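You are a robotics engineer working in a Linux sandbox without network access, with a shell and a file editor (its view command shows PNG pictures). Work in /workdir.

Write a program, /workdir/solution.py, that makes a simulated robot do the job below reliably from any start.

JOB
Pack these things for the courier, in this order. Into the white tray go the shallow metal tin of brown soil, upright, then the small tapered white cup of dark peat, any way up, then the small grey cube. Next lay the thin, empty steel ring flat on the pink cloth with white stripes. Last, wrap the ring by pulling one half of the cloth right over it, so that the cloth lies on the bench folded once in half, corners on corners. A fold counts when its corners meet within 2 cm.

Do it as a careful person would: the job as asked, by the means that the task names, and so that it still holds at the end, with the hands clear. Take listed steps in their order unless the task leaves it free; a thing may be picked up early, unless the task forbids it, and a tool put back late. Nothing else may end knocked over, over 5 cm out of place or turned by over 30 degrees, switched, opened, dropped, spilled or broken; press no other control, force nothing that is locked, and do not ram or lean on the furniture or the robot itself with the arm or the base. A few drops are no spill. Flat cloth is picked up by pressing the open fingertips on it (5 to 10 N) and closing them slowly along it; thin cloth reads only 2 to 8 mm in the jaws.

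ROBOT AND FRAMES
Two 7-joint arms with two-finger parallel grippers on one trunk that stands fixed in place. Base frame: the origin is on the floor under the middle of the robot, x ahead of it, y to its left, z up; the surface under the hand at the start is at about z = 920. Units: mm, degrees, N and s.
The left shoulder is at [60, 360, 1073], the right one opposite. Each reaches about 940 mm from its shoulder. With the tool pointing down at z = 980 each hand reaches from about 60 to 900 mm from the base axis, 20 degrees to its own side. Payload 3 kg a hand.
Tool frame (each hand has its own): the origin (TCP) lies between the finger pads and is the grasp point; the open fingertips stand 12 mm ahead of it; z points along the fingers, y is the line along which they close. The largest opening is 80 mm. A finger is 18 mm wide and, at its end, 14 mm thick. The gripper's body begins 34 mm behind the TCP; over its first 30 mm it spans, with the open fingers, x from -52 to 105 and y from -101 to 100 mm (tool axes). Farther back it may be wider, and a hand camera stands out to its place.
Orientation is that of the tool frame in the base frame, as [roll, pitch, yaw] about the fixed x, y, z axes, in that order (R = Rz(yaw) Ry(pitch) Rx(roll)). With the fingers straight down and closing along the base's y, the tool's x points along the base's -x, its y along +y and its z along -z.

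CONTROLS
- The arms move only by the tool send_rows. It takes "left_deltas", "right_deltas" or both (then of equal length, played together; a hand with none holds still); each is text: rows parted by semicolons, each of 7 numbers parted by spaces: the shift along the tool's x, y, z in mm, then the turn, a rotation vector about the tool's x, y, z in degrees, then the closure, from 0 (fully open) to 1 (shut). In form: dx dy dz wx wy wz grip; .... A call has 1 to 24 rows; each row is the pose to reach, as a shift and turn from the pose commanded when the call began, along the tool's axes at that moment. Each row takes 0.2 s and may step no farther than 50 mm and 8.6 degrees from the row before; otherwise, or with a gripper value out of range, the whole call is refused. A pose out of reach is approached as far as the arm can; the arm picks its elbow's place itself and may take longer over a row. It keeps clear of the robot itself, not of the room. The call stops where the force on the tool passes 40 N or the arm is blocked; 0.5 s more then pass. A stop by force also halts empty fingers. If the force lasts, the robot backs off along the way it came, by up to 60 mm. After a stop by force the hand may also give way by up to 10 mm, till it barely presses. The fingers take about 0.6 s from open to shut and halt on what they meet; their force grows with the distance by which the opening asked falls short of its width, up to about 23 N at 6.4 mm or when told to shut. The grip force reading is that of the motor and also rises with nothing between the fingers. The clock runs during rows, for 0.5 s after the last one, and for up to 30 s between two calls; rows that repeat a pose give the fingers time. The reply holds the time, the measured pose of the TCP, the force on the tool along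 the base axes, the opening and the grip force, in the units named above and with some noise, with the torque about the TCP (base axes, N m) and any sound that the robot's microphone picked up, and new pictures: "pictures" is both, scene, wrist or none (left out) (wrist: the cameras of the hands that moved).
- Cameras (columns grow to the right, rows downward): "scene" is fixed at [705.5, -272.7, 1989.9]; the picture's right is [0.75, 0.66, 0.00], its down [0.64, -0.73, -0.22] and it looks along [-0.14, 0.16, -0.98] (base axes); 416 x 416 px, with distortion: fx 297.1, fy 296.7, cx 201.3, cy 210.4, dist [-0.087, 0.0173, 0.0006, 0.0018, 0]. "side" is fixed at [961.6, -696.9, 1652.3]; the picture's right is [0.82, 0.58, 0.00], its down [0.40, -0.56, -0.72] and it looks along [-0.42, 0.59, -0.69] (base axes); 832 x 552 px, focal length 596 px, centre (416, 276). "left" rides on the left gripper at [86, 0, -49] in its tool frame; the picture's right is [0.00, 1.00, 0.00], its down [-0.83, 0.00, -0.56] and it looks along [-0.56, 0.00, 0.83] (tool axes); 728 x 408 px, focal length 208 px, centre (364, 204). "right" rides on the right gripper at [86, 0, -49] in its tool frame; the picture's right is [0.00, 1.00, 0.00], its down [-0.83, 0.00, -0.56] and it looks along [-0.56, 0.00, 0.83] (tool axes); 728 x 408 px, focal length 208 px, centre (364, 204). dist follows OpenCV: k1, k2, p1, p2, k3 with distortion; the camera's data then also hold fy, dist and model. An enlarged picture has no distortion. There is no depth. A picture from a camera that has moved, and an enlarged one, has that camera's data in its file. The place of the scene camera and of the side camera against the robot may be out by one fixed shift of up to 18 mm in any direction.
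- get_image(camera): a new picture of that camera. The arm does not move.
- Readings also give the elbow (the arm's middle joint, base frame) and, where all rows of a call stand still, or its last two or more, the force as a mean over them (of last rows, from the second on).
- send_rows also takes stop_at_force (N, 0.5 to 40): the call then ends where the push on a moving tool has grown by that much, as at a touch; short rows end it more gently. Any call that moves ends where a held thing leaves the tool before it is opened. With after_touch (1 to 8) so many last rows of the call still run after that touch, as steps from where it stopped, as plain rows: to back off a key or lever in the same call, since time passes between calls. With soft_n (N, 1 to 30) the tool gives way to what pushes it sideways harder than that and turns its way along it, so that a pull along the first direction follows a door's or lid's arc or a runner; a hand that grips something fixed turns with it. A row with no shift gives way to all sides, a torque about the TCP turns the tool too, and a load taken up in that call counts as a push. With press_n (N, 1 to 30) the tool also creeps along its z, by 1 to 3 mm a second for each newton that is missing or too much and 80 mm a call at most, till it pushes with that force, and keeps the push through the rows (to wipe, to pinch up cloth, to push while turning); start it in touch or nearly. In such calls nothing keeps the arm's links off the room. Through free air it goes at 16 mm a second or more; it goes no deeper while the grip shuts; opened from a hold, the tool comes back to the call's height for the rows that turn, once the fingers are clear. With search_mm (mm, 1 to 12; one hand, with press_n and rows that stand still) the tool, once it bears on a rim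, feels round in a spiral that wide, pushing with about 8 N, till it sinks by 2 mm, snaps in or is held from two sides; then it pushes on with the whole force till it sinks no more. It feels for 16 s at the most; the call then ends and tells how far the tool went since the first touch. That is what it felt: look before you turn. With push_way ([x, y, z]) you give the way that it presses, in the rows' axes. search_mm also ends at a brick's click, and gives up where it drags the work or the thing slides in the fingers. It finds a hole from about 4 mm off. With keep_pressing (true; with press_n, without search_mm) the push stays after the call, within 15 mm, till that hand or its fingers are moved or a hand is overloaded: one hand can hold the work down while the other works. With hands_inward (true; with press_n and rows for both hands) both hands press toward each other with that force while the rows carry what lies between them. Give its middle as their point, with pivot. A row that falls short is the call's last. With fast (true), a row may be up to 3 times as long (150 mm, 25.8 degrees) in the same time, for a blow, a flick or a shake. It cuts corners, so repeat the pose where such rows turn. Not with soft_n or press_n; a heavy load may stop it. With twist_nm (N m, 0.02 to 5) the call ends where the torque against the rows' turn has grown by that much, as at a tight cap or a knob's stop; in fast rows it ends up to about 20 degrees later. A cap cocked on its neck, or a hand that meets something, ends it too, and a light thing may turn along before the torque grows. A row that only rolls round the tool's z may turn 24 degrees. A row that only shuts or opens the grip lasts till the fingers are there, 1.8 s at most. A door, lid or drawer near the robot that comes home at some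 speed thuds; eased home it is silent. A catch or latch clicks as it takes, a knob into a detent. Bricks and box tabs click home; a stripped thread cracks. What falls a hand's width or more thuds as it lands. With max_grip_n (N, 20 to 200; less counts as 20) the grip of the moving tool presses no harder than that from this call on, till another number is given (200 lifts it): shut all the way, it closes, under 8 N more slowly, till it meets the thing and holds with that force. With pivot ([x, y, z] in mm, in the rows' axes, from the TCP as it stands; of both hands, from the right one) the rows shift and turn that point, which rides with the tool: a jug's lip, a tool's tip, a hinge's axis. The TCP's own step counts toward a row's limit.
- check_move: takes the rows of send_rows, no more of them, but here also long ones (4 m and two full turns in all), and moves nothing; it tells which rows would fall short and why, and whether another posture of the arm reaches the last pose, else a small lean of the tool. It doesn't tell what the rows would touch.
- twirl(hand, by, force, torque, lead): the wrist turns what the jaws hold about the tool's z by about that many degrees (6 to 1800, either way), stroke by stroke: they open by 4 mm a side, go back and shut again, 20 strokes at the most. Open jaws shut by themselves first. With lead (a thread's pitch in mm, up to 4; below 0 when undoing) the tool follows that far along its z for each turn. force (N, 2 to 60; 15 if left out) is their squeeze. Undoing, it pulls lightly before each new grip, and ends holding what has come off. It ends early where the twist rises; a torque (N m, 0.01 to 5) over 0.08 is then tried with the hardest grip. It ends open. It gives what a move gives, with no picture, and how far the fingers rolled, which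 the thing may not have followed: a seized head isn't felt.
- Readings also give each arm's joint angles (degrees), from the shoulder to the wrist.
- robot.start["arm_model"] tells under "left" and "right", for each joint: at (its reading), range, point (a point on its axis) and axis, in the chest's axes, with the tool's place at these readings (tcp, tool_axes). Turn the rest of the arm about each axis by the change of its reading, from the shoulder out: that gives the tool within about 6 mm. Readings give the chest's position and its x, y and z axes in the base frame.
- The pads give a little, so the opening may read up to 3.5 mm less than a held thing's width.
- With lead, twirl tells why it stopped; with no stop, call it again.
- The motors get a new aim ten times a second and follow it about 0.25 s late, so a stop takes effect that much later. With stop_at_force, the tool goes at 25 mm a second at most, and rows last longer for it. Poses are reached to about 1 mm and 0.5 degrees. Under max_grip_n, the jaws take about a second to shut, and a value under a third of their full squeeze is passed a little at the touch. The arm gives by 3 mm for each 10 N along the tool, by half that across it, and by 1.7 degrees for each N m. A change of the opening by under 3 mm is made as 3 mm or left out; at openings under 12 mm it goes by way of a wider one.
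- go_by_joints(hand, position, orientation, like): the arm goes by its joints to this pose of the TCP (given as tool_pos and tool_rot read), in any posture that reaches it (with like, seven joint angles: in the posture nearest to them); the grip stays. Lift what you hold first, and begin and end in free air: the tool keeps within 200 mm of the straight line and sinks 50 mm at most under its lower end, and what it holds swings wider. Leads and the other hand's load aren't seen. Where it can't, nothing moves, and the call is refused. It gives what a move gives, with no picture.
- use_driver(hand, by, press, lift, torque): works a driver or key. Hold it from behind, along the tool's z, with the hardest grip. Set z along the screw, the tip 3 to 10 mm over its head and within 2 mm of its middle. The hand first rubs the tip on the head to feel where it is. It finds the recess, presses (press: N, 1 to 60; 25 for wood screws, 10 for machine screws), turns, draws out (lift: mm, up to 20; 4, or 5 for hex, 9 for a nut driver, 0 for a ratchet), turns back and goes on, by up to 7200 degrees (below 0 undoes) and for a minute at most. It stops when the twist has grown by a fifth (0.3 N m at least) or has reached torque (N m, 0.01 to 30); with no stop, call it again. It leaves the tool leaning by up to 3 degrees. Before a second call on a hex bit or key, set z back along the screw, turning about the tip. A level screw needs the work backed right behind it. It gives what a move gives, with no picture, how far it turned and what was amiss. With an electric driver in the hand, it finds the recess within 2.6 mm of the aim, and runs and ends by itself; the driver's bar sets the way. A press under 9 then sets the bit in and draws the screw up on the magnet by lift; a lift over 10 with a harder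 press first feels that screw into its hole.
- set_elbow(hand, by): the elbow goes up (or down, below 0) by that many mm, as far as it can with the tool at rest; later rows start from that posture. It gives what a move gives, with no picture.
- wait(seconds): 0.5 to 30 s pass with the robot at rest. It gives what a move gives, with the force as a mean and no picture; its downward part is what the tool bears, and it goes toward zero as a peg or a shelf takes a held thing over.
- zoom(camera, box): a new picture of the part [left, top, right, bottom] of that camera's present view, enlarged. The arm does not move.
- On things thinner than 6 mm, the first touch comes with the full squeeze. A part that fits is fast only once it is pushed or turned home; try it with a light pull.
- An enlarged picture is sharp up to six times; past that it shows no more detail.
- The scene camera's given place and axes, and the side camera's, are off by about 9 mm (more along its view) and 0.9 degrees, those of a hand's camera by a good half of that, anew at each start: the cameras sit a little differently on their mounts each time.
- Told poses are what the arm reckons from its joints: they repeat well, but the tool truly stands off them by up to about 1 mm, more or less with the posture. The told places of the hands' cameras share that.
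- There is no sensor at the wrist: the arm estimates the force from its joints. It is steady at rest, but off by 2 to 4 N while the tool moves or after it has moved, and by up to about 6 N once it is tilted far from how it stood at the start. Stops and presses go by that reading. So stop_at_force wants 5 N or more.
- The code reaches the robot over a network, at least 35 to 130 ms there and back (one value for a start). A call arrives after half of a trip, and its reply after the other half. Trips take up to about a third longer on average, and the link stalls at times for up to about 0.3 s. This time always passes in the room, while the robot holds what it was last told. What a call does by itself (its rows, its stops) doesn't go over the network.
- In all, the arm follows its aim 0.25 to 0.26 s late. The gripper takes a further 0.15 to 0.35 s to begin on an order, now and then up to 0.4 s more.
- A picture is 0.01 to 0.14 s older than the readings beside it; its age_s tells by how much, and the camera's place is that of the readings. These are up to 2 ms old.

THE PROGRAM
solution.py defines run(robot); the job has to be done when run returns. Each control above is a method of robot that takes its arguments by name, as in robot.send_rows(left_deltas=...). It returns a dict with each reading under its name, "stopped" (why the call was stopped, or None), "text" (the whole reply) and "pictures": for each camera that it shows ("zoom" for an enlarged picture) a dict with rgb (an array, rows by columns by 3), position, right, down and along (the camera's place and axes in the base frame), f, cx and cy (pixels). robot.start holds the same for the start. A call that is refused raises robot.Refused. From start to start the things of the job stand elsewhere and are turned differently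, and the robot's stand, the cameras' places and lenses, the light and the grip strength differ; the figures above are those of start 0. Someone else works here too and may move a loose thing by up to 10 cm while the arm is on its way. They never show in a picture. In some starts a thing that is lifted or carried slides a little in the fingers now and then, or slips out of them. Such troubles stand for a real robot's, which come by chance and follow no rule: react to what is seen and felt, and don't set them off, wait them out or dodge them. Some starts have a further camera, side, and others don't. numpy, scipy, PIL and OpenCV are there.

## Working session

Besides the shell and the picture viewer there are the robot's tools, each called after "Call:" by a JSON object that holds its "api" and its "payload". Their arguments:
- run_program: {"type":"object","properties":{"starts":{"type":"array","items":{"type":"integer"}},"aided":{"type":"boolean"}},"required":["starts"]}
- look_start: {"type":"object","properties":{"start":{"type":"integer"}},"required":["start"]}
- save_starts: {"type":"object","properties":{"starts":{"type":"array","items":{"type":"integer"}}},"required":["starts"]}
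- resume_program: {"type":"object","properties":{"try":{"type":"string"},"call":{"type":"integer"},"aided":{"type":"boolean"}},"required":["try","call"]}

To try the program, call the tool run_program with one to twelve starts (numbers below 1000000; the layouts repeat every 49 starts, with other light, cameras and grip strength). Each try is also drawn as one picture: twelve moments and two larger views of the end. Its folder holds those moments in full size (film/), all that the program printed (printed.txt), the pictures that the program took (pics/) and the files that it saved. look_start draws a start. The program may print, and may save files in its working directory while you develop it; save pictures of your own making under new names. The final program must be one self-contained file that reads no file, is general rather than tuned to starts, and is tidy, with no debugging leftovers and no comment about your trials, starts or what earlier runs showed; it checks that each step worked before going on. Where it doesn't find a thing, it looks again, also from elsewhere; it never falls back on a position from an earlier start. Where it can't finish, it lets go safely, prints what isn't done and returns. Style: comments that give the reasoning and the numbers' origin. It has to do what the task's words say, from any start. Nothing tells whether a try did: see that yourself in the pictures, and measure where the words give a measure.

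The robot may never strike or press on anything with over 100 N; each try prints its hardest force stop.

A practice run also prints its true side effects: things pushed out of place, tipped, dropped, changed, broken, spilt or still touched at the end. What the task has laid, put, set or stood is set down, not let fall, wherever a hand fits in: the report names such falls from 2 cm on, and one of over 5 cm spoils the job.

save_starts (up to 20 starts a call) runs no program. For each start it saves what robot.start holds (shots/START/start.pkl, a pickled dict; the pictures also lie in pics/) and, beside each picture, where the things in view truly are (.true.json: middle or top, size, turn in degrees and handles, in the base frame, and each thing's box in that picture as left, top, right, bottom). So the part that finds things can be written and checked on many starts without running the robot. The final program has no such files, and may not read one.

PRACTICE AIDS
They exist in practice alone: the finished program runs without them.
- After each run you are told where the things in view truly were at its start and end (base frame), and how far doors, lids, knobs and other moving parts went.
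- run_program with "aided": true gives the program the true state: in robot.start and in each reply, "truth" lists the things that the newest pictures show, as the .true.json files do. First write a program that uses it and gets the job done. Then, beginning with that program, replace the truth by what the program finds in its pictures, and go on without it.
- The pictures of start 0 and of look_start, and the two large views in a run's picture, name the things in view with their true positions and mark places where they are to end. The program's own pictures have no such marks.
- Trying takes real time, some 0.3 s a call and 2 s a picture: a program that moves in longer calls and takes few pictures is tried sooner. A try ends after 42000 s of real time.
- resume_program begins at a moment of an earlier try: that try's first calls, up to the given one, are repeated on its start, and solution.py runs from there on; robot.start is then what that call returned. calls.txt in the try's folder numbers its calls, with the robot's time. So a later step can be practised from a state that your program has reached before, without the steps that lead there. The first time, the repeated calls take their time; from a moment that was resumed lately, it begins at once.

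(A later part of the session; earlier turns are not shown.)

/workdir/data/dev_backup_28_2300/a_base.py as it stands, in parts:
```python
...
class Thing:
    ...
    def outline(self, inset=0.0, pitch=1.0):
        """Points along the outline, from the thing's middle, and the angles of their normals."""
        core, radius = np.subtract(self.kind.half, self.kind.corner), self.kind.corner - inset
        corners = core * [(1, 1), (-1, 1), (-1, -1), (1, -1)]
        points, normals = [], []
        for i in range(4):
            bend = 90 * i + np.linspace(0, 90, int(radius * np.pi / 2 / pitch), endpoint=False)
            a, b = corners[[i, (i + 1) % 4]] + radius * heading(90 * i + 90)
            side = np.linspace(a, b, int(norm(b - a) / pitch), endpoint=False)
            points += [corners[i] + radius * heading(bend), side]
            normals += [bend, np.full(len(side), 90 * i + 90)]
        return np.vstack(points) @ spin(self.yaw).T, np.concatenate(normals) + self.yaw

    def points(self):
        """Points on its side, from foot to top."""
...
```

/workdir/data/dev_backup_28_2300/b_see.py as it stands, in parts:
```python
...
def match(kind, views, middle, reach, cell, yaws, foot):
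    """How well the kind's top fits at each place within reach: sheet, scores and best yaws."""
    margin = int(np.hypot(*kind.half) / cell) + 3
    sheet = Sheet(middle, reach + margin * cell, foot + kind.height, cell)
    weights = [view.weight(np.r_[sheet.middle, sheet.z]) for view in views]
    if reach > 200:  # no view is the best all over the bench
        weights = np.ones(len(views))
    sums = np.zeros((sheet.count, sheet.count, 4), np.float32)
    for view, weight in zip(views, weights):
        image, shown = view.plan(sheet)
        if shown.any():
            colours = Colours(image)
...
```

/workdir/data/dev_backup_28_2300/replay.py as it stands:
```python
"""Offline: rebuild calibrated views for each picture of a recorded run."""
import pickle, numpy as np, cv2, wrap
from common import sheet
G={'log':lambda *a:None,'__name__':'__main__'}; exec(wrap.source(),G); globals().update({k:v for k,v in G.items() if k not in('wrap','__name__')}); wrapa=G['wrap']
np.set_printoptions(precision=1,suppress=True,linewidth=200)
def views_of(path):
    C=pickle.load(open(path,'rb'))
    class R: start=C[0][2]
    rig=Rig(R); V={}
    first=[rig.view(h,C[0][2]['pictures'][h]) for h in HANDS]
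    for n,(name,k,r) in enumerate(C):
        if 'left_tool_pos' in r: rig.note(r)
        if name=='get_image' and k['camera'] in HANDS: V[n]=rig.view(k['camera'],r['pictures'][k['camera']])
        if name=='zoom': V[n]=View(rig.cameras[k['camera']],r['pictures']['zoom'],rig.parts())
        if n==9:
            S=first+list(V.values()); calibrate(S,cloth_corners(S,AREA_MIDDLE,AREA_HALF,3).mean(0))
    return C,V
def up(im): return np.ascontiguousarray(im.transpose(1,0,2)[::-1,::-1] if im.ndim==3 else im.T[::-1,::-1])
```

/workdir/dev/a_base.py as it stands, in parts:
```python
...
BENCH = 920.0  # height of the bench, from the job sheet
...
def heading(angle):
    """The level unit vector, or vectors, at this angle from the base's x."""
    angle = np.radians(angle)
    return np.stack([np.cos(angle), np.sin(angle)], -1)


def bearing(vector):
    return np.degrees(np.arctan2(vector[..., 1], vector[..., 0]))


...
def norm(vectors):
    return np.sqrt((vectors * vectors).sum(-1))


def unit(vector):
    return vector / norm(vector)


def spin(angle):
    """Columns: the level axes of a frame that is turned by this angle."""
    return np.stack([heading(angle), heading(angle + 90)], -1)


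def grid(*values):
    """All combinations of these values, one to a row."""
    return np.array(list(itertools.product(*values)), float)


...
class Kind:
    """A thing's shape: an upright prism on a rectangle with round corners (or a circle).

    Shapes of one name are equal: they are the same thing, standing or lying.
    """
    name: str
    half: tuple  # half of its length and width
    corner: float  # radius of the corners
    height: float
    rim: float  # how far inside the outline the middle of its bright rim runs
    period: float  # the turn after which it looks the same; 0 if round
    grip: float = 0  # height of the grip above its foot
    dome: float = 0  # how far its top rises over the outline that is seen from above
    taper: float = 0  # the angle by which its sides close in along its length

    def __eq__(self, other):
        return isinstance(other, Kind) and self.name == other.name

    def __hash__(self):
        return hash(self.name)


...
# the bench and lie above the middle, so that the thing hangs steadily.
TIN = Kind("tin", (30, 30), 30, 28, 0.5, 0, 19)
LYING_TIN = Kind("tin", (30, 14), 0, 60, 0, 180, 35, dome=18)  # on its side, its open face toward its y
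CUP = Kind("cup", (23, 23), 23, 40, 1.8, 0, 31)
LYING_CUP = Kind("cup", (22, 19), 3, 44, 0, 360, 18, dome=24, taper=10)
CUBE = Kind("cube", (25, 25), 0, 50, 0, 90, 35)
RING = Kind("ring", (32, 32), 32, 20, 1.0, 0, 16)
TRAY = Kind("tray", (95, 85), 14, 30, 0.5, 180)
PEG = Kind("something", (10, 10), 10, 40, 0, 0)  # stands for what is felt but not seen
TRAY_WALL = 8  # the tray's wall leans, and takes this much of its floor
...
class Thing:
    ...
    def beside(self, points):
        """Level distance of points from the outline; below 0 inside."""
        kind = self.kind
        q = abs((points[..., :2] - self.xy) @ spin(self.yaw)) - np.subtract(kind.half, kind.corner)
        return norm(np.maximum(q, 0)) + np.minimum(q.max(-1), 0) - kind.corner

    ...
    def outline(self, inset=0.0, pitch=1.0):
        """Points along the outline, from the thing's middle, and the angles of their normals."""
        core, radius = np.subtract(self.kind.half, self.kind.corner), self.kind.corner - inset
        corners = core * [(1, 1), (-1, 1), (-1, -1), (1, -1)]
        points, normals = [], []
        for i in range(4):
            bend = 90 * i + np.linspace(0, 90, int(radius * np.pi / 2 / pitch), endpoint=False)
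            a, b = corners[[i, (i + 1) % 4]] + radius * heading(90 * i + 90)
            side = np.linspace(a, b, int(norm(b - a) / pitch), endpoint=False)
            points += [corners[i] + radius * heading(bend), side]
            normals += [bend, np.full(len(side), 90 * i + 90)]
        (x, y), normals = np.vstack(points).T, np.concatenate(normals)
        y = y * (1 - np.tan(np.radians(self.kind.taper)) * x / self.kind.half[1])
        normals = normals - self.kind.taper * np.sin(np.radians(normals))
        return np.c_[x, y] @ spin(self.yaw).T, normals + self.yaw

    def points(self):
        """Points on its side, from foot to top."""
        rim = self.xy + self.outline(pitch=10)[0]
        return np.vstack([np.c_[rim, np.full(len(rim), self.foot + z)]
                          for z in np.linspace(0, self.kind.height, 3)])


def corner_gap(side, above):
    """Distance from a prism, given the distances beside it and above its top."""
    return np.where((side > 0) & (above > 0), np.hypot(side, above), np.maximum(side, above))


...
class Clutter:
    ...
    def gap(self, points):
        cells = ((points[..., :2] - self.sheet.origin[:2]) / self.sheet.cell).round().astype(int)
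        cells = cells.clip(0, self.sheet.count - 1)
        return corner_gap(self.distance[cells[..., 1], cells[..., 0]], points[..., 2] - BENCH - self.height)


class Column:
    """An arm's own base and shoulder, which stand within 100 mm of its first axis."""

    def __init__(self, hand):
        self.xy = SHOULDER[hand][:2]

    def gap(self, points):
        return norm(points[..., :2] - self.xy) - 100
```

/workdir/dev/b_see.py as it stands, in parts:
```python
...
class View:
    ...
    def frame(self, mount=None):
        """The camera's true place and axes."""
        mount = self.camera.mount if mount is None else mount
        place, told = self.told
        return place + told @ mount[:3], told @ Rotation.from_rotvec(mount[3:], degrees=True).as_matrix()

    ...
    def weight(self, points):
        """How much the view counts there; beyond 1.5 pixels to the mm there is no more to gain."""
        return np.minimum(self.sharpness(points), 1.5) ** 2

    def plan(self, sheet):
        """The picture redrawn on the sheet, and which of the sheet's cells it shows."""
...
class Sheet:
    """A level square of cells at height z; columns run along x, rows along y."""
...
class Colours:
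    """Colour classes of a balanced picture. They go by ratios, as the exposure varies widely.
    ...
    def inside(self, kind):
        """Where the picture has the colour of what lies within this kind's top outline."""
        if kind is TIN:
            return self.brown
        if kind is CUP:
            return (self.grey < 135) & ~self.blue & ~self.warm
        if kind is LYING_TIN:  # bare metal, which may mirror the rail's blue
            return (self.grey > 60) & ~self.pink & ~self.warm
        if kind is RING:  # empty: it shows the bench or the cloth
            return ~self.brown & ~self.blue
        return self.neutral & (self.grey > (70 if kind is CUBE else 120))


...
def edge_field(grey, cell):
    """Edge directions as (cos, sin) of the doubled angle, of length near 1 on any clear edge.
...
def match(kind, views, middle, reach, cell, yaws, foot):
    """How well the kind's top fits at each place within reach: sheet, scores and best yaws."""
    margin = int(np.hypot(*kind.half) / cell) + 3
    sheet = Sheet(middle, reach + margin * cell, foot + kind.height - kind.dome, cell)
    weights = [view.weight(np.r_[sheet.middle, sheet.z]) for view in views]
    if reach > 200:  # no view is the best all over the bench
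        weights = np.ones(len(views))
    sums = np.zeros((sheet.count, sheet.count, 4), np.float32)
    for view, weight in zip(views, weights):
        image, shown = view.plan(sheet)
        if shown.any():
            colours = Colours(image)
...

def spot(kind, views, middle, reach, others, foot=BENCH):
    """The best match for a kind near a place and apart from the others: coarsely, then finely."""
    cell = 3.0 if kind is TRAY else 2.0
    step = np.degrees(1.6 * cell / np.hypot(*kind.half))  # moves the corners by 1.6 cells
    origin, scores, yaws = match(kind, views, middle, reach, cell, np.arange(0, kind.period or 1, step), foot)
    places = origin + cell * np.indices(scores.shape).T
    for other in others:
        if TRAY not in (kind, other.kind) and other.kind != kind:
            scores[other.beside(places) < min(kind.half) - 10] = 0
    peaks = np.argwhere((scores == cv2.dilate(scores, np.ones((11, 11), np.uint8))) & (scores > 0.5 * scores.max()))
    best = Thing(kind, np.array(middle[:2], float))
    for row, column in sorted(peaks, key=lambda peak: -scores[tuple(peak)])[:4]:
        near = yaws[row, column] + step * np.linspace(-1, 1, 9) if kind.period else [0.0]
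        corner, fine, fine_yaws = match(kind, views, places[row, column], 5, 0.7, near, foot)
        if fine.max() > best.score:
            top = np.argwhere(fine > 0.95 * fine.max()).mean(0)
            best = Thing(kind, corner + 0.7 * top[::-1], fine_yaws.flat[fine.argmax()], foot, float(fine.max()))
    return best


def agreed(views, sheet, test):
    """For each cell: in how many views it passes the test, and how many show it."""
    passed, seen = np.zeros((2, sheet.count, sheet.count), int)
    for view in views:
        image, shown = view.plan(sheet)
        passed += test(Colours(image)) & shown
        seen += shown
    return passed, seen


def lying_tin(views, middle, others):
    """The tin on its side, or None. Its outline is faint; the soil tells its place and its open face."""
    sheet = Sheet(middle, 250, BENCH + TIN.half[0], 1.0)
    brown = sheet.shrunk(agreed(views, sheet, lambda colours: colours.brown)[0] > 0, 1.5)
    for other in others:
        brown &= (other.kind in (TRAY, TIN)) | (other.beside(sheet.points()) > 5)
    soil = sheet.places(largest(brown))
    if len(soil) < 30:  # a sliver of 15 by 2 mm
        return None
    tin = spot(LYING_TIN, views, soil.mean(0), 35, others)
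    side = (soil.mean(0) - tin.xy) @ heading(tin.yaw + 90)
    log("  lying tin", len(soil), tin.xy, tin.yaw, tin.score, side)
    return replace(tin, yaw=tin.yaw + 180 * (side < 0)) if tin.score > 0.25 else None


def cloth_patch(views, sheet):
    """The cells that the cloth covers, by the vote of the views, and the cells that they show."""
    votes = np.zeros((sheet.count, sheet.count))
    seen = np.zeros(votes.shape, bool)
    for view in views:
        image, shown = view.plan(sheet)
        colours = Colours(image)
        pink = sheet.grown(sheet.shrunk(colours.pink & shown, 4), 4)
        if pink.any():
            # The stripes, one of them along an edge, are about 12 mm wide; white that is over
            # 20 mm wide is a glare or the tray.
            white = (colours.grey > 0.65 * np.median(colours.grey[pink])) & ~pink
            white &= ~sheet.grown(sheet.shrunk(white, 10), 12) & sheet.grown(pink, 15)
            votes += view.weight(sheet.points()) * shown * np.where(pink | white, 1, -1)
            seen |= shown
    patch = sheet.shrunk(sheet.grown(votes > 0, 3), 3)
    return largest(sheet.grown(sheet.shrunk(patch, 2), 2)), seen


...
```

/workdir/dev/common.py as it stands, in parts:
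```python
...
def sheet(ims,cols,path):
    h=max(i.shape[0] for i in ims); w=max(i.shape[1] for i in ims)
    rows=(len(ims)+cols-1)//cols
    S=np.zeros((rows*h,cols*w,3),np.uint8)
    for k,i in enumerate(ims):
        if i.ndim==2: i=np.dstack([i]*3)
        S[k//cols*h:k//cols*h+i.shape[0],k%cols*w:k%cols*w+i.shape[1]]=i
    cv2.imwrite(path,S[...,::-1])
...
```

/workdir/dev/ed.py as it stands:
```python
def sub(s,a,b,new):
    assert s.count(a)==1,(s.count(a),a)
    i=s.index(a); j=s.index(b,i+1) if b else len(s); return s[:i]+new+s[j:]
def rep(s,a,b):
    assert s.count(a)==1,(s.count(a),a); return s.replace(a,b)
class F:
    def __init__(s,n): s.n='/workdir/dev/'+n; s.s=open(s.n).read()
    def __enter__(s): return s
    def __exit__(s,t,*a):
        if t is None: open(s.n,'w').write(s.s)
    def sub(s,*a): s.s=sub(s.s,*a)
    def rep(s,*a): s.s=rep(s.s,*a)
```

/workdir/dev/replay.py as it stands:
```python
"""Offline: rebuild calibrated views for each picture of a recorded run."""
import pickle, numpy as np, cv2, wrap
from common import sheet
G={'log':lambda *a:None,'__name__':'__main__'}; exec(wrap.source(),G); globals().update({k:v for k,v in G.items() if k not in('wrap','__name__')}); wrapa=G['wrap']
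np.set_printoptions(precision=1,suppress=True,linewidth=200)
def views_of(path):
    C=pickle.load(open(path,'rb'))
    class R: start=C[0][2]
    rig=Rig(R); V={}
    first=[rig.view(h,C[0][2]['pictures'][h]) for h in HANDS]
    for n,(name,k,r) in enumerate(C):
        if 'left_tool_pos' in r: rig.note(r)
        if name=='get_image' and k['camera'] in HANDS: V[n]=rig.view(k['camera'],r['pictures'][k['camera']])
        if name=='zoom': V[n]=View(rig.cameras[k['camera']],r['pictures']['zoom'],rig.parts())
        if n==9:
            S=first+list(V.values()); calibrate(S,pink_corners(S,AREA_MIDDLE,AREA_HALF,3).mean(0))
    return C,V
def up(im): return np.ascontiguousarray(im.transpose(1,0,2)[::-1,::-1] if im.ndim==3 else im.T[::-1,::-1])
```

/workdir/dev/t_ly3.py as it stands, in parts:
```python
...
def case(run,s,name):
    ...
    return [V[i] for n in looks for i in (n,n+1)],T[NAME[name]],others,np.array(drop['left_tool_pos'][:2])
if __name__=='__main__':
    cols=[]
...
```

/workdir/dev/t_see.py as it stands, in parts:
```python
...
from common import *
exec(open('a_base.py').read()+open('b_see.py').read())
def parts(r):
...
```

View /workdir/view/a.png

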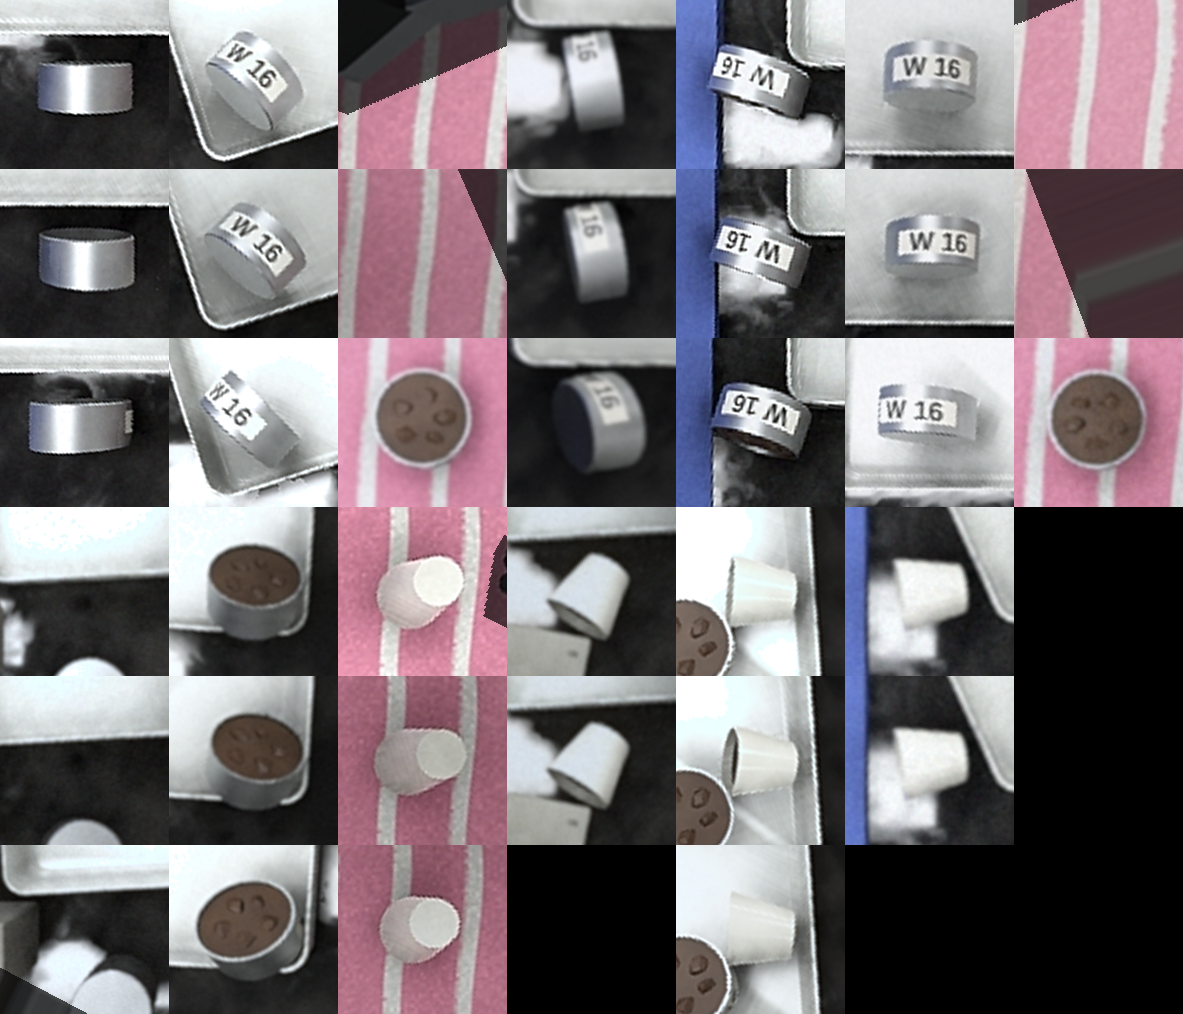

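```bash
cd /workdir/dev; cat > t_ly4.py <<'EOF'
from t_ly3 import *
CASES=[('025',18,'tin',(505,228)),('027',59,'tin',0),('027',63,'tin',(486,172)),('027',66,'tin',0),('027',67,'tin',0),('027',69,'tin',0),('027',78,'tin',(502,160)),('027',74,'tin',0),('027',57,'tin',0),('027',2,'cup',0),('027',5,'cup',0),('027',80,'cup',0),('027',82,'cup',0)]
SH={'tin':(14,30,0),'cup':(20,19.3,10.5)}
def fit(shape,views,sheet,tries):
    length,radius,taper=shape; slope=np.tan(np.radians(taper))
    arc=heading(np.linspace(-70,70,8)); x=np.linspace(-length,length,6)[1:-1]
    pts=np.vstack([np.c_[np.full(8,e),(radius+slope*e)*arc[:,::-1]] for e in(-length,length)]+[np.c_[x,s*(radius+slope*x),0*x] for s in(-1,1)])
    tan=np.vstack([np.c_[np.zeros(8),arc*(1,-1)]]*2+[np.tile([1,s*slope,0],(4,1)) for s in(-1,1)])
    middle=np.c_[tries[:,:2],np.full(len(tries),sheet.z)]
    along=np.c_[heading(tries[:,2]),np.full(len(tries),slope)]/np.hypot(1,slope)
    total=weights=0
    for view in views:
        image,shown=view.plan(sheet)
        if not shown.any(): continue
        field=np.dstack([edge_field(Colours(image).grey,sheet.cell)*shown[...,None],shown])
        eye=view.frame()[0]; aside=np.cross(eye-middle,along); aside/=norm(aside)[:,None]
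        frames=np.stack([along,aside,np.cross(along,aside)],1)
        rays=middle[:,None]+np.array([pts,pts+tan])[:,None]@frames-eye
        a,b=eye[:2]+rays[...,:2]*(sheet.z-eye[2])/rays[...,2:]
        c,r=((a-sheet.origin[:2])/sheet.cell).round().astype(int).clip(0,sheet.count-1).transpose(2,0,1)
        s=field[r,c]; w=view.weight(middle)
        total=total-w*(s[...,:2]*heading(2*bearing(b-a))).sum(-1).mean(1); weights=weights+w*s[...,2].mean(1)
    return total/(weights+0.1)
def find(name,views,mid,others,reach=190):
    kind={'tin':LYING_TIN,'cup':LYING_CUP}[name]
    origin,scores,yaws=match(kind,views,mid,reach,2.0,np.arange(0,kind.period,6),BENCH)
    places=origin+2*np.indices(scores.shape).T
    for o in others:
        if o.kind is not TRAY: scores[o.beside(places)<5]=0
    peaks=np.argwhere((scores==cv2.dilate(scores,np.ones((11,11),np.uint8)))&(scores>0.05)); out=[]
    for rank,(r,c) in enumerate(sorted(peaks,key=lambda p:-scores[tuple(p)])[:20]):
        best=np.r_[places[r,c],0]
        for cell,span,turns in((2.0,np.arange(-12,13,3),np.arange(0,kind.period,10)),(1.0,np.arange(-3,4),np.arange(-8,9,2))):
            tries=best+grid(span,span,turns); s=fit(SH[name],views,Sheet(best,80,BENCH+2+SH[name][1],cell),tries); best=tries[s.argmax()]
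        out.append((s.max(),rank,best))
    return sorted(out,key=lambda o:-o[0])
def work(c):
    V,T,O,p=case(*c[:3]); t=np.array(c[3] or T['centre'][:2]); L=[]
    for n in(2,4,8):
        if n>len(V): break
        t0=time.time(); out=find(c[2],V[:n],p,O); good=[o for o in out if norm(o[2][:2]-t)<10]; bad=[o for o in out if norm(o[2][:2]-t)>25]
        L.append('n%d true %s false %.2f'%(n,'%.2f r%d %s'%(good[0][0],good[0][1],(good[0][2]-np.r_[t,0]).round().astype(int)) if good else '-',bad[0][0] if bad else 0))
    return '%s %s yaw %s tilt %s | %s (%.0fs)'%(c[1],c[2],T['yaw'],T['tilt'],' | '.join(L),time.time()-t0)
if __name__=='__main__':
    from multiprocessing import Pool
    print(*Pool(4).map(work,CASES),sep='\n')
EOF
OMP_NUM_THREADS=1 timeout 570 python t_ly4.py
```

```text
18 tin yaw -90.0 tilt 90 | n2 true 0.58 r0 [ 0 -1  0] false 0.33 | n4 true 0.62 r0 [ 0 -1  0] false 0.31 | n8 true 0.58 r0 [-2 -1  0] false 0.22 (5s)
59 tin yaw -135.0 tilt 90 | n2 true - false 0.33 | n4 true 0.40 r14 [  1   1 136] false 0.28 | n8 true 0.44 r11 [  0   1 136] false 0.28 (5s)
63 tin yaw -87.0 tilt 0 | n2 true 0.60 r0 [  0   0 174] false 0.30 | n4 true 0.63 r0 [  0   0 172] false 0.25 | n8 true 0.65 r0 [  0  -1 174] false 0.26 (4s)
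66 tin yaw -170.0 tilt 90 | n2 true 0.58 r0 [  2  -2 100] false 0.31 | n4 true 0.61 r0 [  2  -1 100] false 0.25 | n8 true 0.64 r0 [  0  -1 100] false 0.22 (5s)
67 tin yaw 72.0 tilt 90 | n2 true 0.53 r0 [ -1  -1 162] false 0.30 | n4 true 0.49 r0 [  0  -1 162] false 0.22 | n8 true 0.52 r0 [ -1  -1 162] false 0.20 (5s)
69 tin yaw -93.0 tilt 90 | n2 true 0.44 r13 [ 3  0 -6] false 0.35 | n4 true 0.44 r3 [ 3 -1 -4] false 0.34 | n8 true 0.44 r2 [ 2  0 -4] false 0.29 (3s)
78 tin yaw 103.0 tilt 0 | n2 true 0.52 r0 [  0   0 174] false 0.36 | n4 true 0.62 r0 [  0   0 174] false 0.31 | n8 true 0.64 r0 [ -1   0 174] false 0.23 (5s)
74 tin yaw 127.0 tilt 0 | n2 true - false 0.34 | n4 true - false 0.30 | n8 true - false 0.22 (5s)
57 tin yaw 46.0 tilt 33 | n2 true 0.34 r10 [-2  0  2] false 0.35 | n4 true 0.32 r13 [ 2 -1 -6] false 0.28 | n8 true 0.26 r14 [-1  0  2] false 0.25 (2s)
2 cup yaw -151.0 tilt 180 | n2 true 0.28 r3 [  1   1 122] false 0.32 | n4 true 0.29 r1 [  1   0 108] false 0.35 | n8 true 0.25 r2 [  1   2 100] false 0.30 (4s)
5 cup yaw 58.0 tilt 79 | n2 true 0.58 r0 [ -2   0 150] false 0.34 (2s)
80 cup yaw -175.0 tilt 79 | n2 true 0.36 r1 [  1  -2 274] false 0.36 | n4 true 0.42 r0 [-2  1 88] false 0.39 | n8 true 0.50 r0 [-2  0 88] false 0.33 (4s)
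82 cup yaw -171.0 tilt 79 | n2 true 0.47 r0 [-1 -2 98] false 0.40 (2s)
```

```bash
cd /workdir/dev; mkdir -p /workdir/data/bak027; cp ?_*.py /workdir/data/bak027/; python - <<'EOF'
from ed import F
with F('a_base.py') as f:
    f.sub('''    dome: float = 0''','''    def __eq__''','''    lying: bool = False  # a round thing on its side, with its open end toward its x
    taper: float = 0  # by how much its radius then grows for each mm along x

''')
    f.sub('''TIN = Kind("tin", (30, 30)''','''CUBE = Kind(''','''TIN = Kind("tin", (30, 30), 30, 28, 0.5, 0, 19)
CUP = Kind("cup", (23, 23), 23, 40, 1.8, 0, 31)
''')
    f.rep('''PEG = Kind(''','''# How the tin and the cup may come to rest after a fall.
LYING_TIN = Kind("tin", (14, 30), 0, 60, 0, 180, 35, lying=True)
LYING_CUP = Kind("cup", (20, 19.3), 0, 44, 0, 360, 18, lying=True, taper=0.185)
UPTURNED_CUP = replace(CUP, rim=7.4, grip=25)
FALLEN = {TIN: [LYING_TIN], CUP: [LYING_CUP, UPTURNED_CUP]}
PEG = Kind(''')
    f.sub('''        (x, y), normals = np.vstack(points).T''','''    def points(self):''','''        return np.vstack(points) @ spin(self.yaw).T, np.concatenate(normals) + self.yaw

''')
    f.rep('''    half: tuple  # half of its length and width
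''','''    half: tuple  # half of its length and width; the jaws close across the width
''')
with F('b_see.py') as f:
    f.rep('''        if kind is LYING_TIN:  # bare metal, which may mirror the rail's blue
            return (self.grey > 60) & ~self.pink & ~self.warm
''','')
    f.rep('foot + kind.height - kind.dome, cell','foot + kind.height, cell')
    f.sub('''def spot(kind, views''','''def agreed(''','''def match_lying(kind, views, sheet, tries):
    """How well a lying thing fits at each [x, y, yaw]. Its outline differs from view to view."""
    (length, radius), taper = kind.half, kind.taper
    # The arcs of its two ends, and its two sides: x is along its axis and z toward the camera.
    arc, x = heading(np.linspace(20, 160, 8)), np.linspace(-length, length, 6)[1:-1]
    points = np.vstack([np.c_[np.full(8, end), (radius + taper * end) * arc] for end in (-length, length)]
                       + [np.c_[x, side * (radius + taper * x), 0 * x] for side in (-1, 1)])
    tangents = np.vstack([np.c_[np.zeros(8), -arc[:, 1], arc[:, 0]]] * 2
                         + [np.tile([1, side * taper, 0], (4, 1)) for side in (-1, 1)])
    middles = np.c_[tries[:, :2], np.full(len(tries), sheet.z)]
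    along = np.c_[heading(tries[:, 2]), np.full(len(tries), taper)] / np.hypot(1, taper)
    total, weights = 0, 0.1
    for view in sorted(views, key=lambda view: -view.weight(middles).mean())[:5]:
        image, shown = view.plan(sheet)
        field = np.dstack([edge_field(Colours(image).grey, sheet.cell), shown]) * shown[..., None]
        eye = view.frame()[0]
        aside = np.cross(eye - middles, along)
        aside /= norm(aside)[:, None]
        frames = np.stack([along, aside, np.cross(along, aside)], 1)
        rays = middles[:, None] - eye + np.array([points, points + tangents])[:, None] @ frames
        first, second = eye[:2] + rays[..., :2] * (sheet.z - eye[2]) / rays[..., 2:]
        found = field[sheet.cells(first)]
        total += view.weight(middles) * (found[..., :2] * heading(2 * bearing(second - first) + 180)).sum(-1).mean(1)
        weights += view.weight(middles) * found[..., 2].mean(1)
    return 1.15 * total / weights  # such edges are that much weaker than a bright rim


def soil_ahead(tin, views):
    """The lying tin, turned so that its x is the open end: soil is redder than metal."""
    middle, votes = np.r_[tin.xy, tin.foot + tin.kind.half[1]], 0
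    for view in views:
        facing = unit(view.frame()[0] - middle)[:2] @ heading(tin.yaw)
        face = Sheet(tin.xy + np.sign(facing) * (tin.kind.half[0] + 2) * heading(tin.yaw), 3, middle[2], 1.0)
        image, shown = view.plan(face)
        red, _, blue = image.mean((0, 1))
        log("    face", facing, shown.all(), view.weight(middle), (red - blue) / (red + blue + 10))
        votes += facing ** 3 * shown.all() * view.weight(middle) * ((red - blue) / (red + blue + 10) - 0.06)
    return replace(tin, yaw=tin.yaw + 180 * (votes < 0))


def spot_lying(kind, views, middle, reach, others):
    """The best match for a lying thing: all places and turns are tried, then the best more finely."""
    span = np.arange(-reach, reach + 1, 5)
    tries = grid(middle[0] + span, middle[1] + span, np.arange(0, kind.period, 15))
    for other in others:
        tries = tries[other.beside(tries) > 10]
    for cell, kept, step in ((3.0, 300, 2.0), (1.5, 20, 1.0), (1.0, 1, 0.0)):
        scores = match_lying(kind, views, Sheet(middle, reach + 70, BENCH + 2 + kind.half[1], cell), tries)
        best = tries[np.argsort(-scores)[:kept]]
        tries = (best[:, None] + step * grid((-1, 0, 1), (-1, 0, 1), (-3, 0, 3))).reshape(-1, 3)
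    thing = Thing(kind, best[0, :2], best[0, 2], score=scores.max())
    return soil_ahead(thing, views) if kind is LYING_TIN else thing


def spot(kind, views, middle, reach, others, foot=BENCH):
    """The best match for a kind near a place and apart from the others: coarsely, then finely."""
    others = [other for other in others if TRAY not in (kind, other.kind) and other.kind != kind]
    if kind.lying:
        return spot_lying(kind, views, middle, reach, others)
    cell = 3.0 if kind is TRAY else 2.0
    step = np.degrees(1.6 * cell / np.hypot(*kind.half))  # moves the corners by 1.6 cells
    origin, scores, yaws = match(kind, views, middle, reach, cell, np.arange(0, kind.period or 1, step), foot)
    places = origin + cell * np.indices(scores.shape).T
    for other in others:
        scores[other.beside(places) < kind.half[1] - 10] = 0
    peaks = np.argwhere((scores == cv2.dilate(scores, np.ones((11, 11), np.uint8))) & (scores > 0.5 * scores.max()))
    best = Thing(kind, np.array(middle[:2], float))
    for row, column in sorted(peaks, key=lambda peak: -scores[tuple(peak)])[:4]:
        near = yaws[row, column] + step * np.linspace(-1, 1, 9) if kind.period else [0.0]
        corner, fine, fine_yaws = match(kind, views, places[row, column], 5, 0.7, near, foot)
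        if fine.max() > best.score:
            top = np.argwhere(fine > 0.95 * fine.max()).mean(0)
            best = Thing(kind, corner + 0.7 * top[::-1], fine_yaws.flat[fine.argmax()], foot, float(fine.max()))
    return best


''')
    f.sub('def lying_tin(','def cloth_patch(','')
    f.rep('''    def points(self):
        """All the cells' places''','''    def cells(self, places):
        """The rows and the columns of the cells that are nearest to these places."""
        cells = ((places[..., :2] - self.origin[:2]) / self.cell).round().astype(int).clip(0, self.count - 1)
        return cells[..., 1], cells[..., 0]

    def points(self):
        """All the cells' places''')
with F('a_base.py') as f:
    f.sub('''        cells = ((points[..., :2] - self.sheet.origin''','''class Column''','''        return corner_gap(self.distance[self.sheet.cells(points)], points[..., 2] - BENCH - self.height)


''')
EOF
cat > t_ly5.py <<'EOF'
from t_ly3 import *
from t_ly4 import CASES
import t_lie
def work(c):
    if c[0]=='022':
        V,T=t_lie.case(c[1],49,'peat crucible'); O=[]; p=np.array(T['centre'][:2])+(23,-31); t=np.array(T['centre'][:2])
    else: V,T,O,p=case(*c[:3]); t=np.array(c[3] or T['centre'][:2])
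    L=[]
    for kind in FALLEN[{'tin':TIN,'cup':CUP}[c[2]]]:
      L.append('\n    lying' if kind.lying else '\n    upturned')
      for n in(2,4,8):
        if n>len(V): break
        t0=time.time(); a=spot(kind,V[:n],p,190,O); dt=time.time()-t0; b=spot(kind,V[:n],p,190,O+[Thing(Kind('x',(30,30),30,1,0,0),t)])
        L.append('n%d %.2f %s false %.2f'%(n,a.score,np.r_[a.xy-t,a.yaw].round().astype(int),b.score))
    return '%s %s yaw %s tilt %s (%.0fs) %s'%(c[1],c[2],T['yaw'],T['tilt'],dt,' | '.join(L))
if __name__=='__main__':
    from multiprocessing import Pool
    print(*Pool(4).map(work,CASES+[('022',s,'cup') for s in(52,103,211,269)],1),sep='\n')
EOF
OMP_NUM_THREADS=1 OPENBLAS_NUM_THREADS=1 timeout 570 python t_ly5.py
```

```text
18 tin yaw -90.0 tilt 90 (3s) 
    lying | n2 0.67 [  0  -1 180] false 0.37 | n4 0.71 [  0  -1 180] false 0.35 | n8 0.61 [ -2   0 180] false 0.45
59 tin yaw -135.0 tilt 90 (5s) 
    lying | n2 0.43 [  1   0 315] false 0.37 | n4 0.47 [  1   0 315] false 0.40 | n8 0.51 [  0   1 315] false 0.40
63 tin yaw -87.0 tilt 0 (5s) 
    lying | n2 0.69 [  0   0 354] false 0.34 | n4 0.72 [  0   0 354] false 0.36 | n8 0.75 [ 0 -1 -6] false 0.38
66 tin yaw -170.0 tilt 90 (4s) 
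    lying | n2 0.67 [  2  -2 279] false 0.37 | n4 0.67 [  2  -1 282] false 0.31 | n8 0.68 [  2  -1 279] false 0.37
67 tin yaw 72.0 tilt 90 (2s) 
    lying | n2 0.61 [ -1  -1 342] false 0.35 | n4 0.57 [  0  -1 342] false 0.31 | n8 0.61 [ -1  -1 342] false 0.35
69 tin yaw -93.0 tilt 90 (5s) 
    lying | n2 0.51 [  3   0 354] false 0.39 | n4 0.48 [ 4 -1 -6] false 0.38 | n8 0.55 [ 2 -1 -3] false 0.41
78 tin yaw 103.0 tilt 0 (6s) 
    lying | n2 0.60 [  0   0 354] false 0.44 | n4 0.71 [  0   0 354] false 0.36 | n8 0.70 [  0   0 174] false 0.36
74 tin yaw 127.0 tilt 0 (4s) 
    lying | n2 0.39 [178  81  87] false 0.39 | n4 0.35 [-18  44  90] false 0.35 | n8 0.43 [ 160 -171  276] false 0.43
57 tin yaw 46.0 tilt 33 (5s) 
    lying | n2 0.43 [ 1  1 -3] false 0.40 | n4 0.44 [ 165 -178    0] false 0.44 | n8 0.52 [ 165 -178    0] false 0.52
2 cup yaw -151.0 tilt 180 (0s) 
    lying | n2 0.44 [  4 -63  84] false 0.44 | n4 0.50 [-18  96 267] false 0.50 | n8 0.42 [-140  -54   81] false 0.42 | 
    upturned | n2 0.45 [2 0 0] false 0.27 | n4 0.47 [ 1 -1  0] false 0.26 | n8 0.48 [1 0 0] false 0.19
5 cup yaw 58.0 tilt 79 (0s) 
    lying | n2 0.67 [ -2   0 150] false 0.43 | 
    upturned | n2 0.39 [ 4 -5  0] false 0.28
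80 cup yaw -175.0 tilt 79 (0s) 
    lying | n2 0.44 [189  65   0] false 0.44 | n4 0.49 [-2  0 87] false 0.48 | n8 0.57 [-2  0 87] false 0.48 | 
    upturned | n2 0.40 [-37  -8   0] false 0.40 | n4 0.30 [ 69 -13   0] false 0.30 | n8 0.20 [-3  3  0] false 0.18
82 cup yaw -171.0 tilt 79 (0s) 
    lying | n2 0.53 [ -1  -2 102] false 0.46 | 
    upturned | n2 0.36 [-164   90    0] false 0.36
52 cup yaw 140.0 tilt 79 (0s) 
    lying | n2 0.62 [ 1  0 42] false 0.39 | n4 0.64 [ 1  0 39] false 0.39 | 
    upturned | n2 0.35 [77 82  0] false 0.35 | n4 0.29 [-4 -2  0] false 0.20
103 cup yaw -165.0 tilt 79 (0s) 
    lying | n2 0.54 [ -1  -1 135] false 0.45 | n4 0.61 [  0  -1 135] false 0.42 | 
    upturned | n2 0.31 [-66  72   0] false 0.31 | n4 0.29 [-66  71   0] false 0.29
211 cup yaw -36.0 tilt 79 (0s) 
    lying | n2 0.64 [ -1   0 201] false 0.45 | n4 0.71 [ -1   0 204] false 0.42 | 
    upturned | n2 0.31 [5 6 0] false 0.31 | n4 0.30 [63 58  0] false 0.30
269 cup yaw -158.0 tilt 79 (0s) 
    lying | n2 0.43 [168  62 162] false 0.43 | n4 0.43 [153 162  78] false 0.43 | 
    upturned | n2 0.38 [-80 -10   0] false 0.38 | n4 0.41 [-85  23   0] false 0.41
```

```bash
cd /workdir; ls; ls dev data/bak027; wc -l dev/[a-e]_*.py
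```

```text
data
dev
pics
runs
shots
solution.py
start0
view
data/bak027:
a_base.py
b_see.py
c_arm.py
d_plan.py
e_job.py
t_cloth.py
t_cloth2.py
t_edge.py
t_edge2.py
t_end.py
t_fin.py
t_fin2.py
t_fk.py
t_gap.py
t_hid.py
t_lie.py
t_ly3.py
t_ly4.py
t_mask.py
t_mis.py
t_plan.py
t_rail.py
t_re.py
t_see.py
t_shift.py
t_snap.py
t_tray.py
t_tray2.py
t_wheel.py
t_wheel2.py
t_wheel3.py
x_drop.py
x_fault.py
x_fold.py
x_rel.py

dev:
__pycache__
a_base.py
b_see.py
build.py
c_arm.py
col.py
common.py
d_plan.py
e_job.py
ed.py
faults.json
final.py
fold1.py
fold_results_014.txt
fold_results_015.txt
fold_results_016.txt
fold_results_017.txt
fold_results_019.txt
frozen.txt
lib.py
p1.py
rail.py
rail2.py
rep.py
replay.py
sh.py
t_cloth.py
t_cloth2.py
t_edge.py
t_edge2.py
t_end.py
t_fin.py
t_fin2.py
t_fk.py
t_gap.py
t_hid.py
t_lie.py
t_ly3.py
t_ly4.py
t_ly5.py
t_mask.py
t_mis.py
t_plan.py
t_rail.py
t_re.py
t_see.py
t_shift.py
t_snap.py
t_tray.py
t_tray2.py
t_wheel.py
t_wheel2.py
t_wheel3.py
variants.json
wrap.py
x_drop.py
x_fault.py
x_fold.py
x_rel.py
  250 dev/a_base.py
  526 dev/b_see.py
  184 dev/c_arm.py
  278 dev/d_plan.py
  526 dev/e_job.py
 1764 total
```

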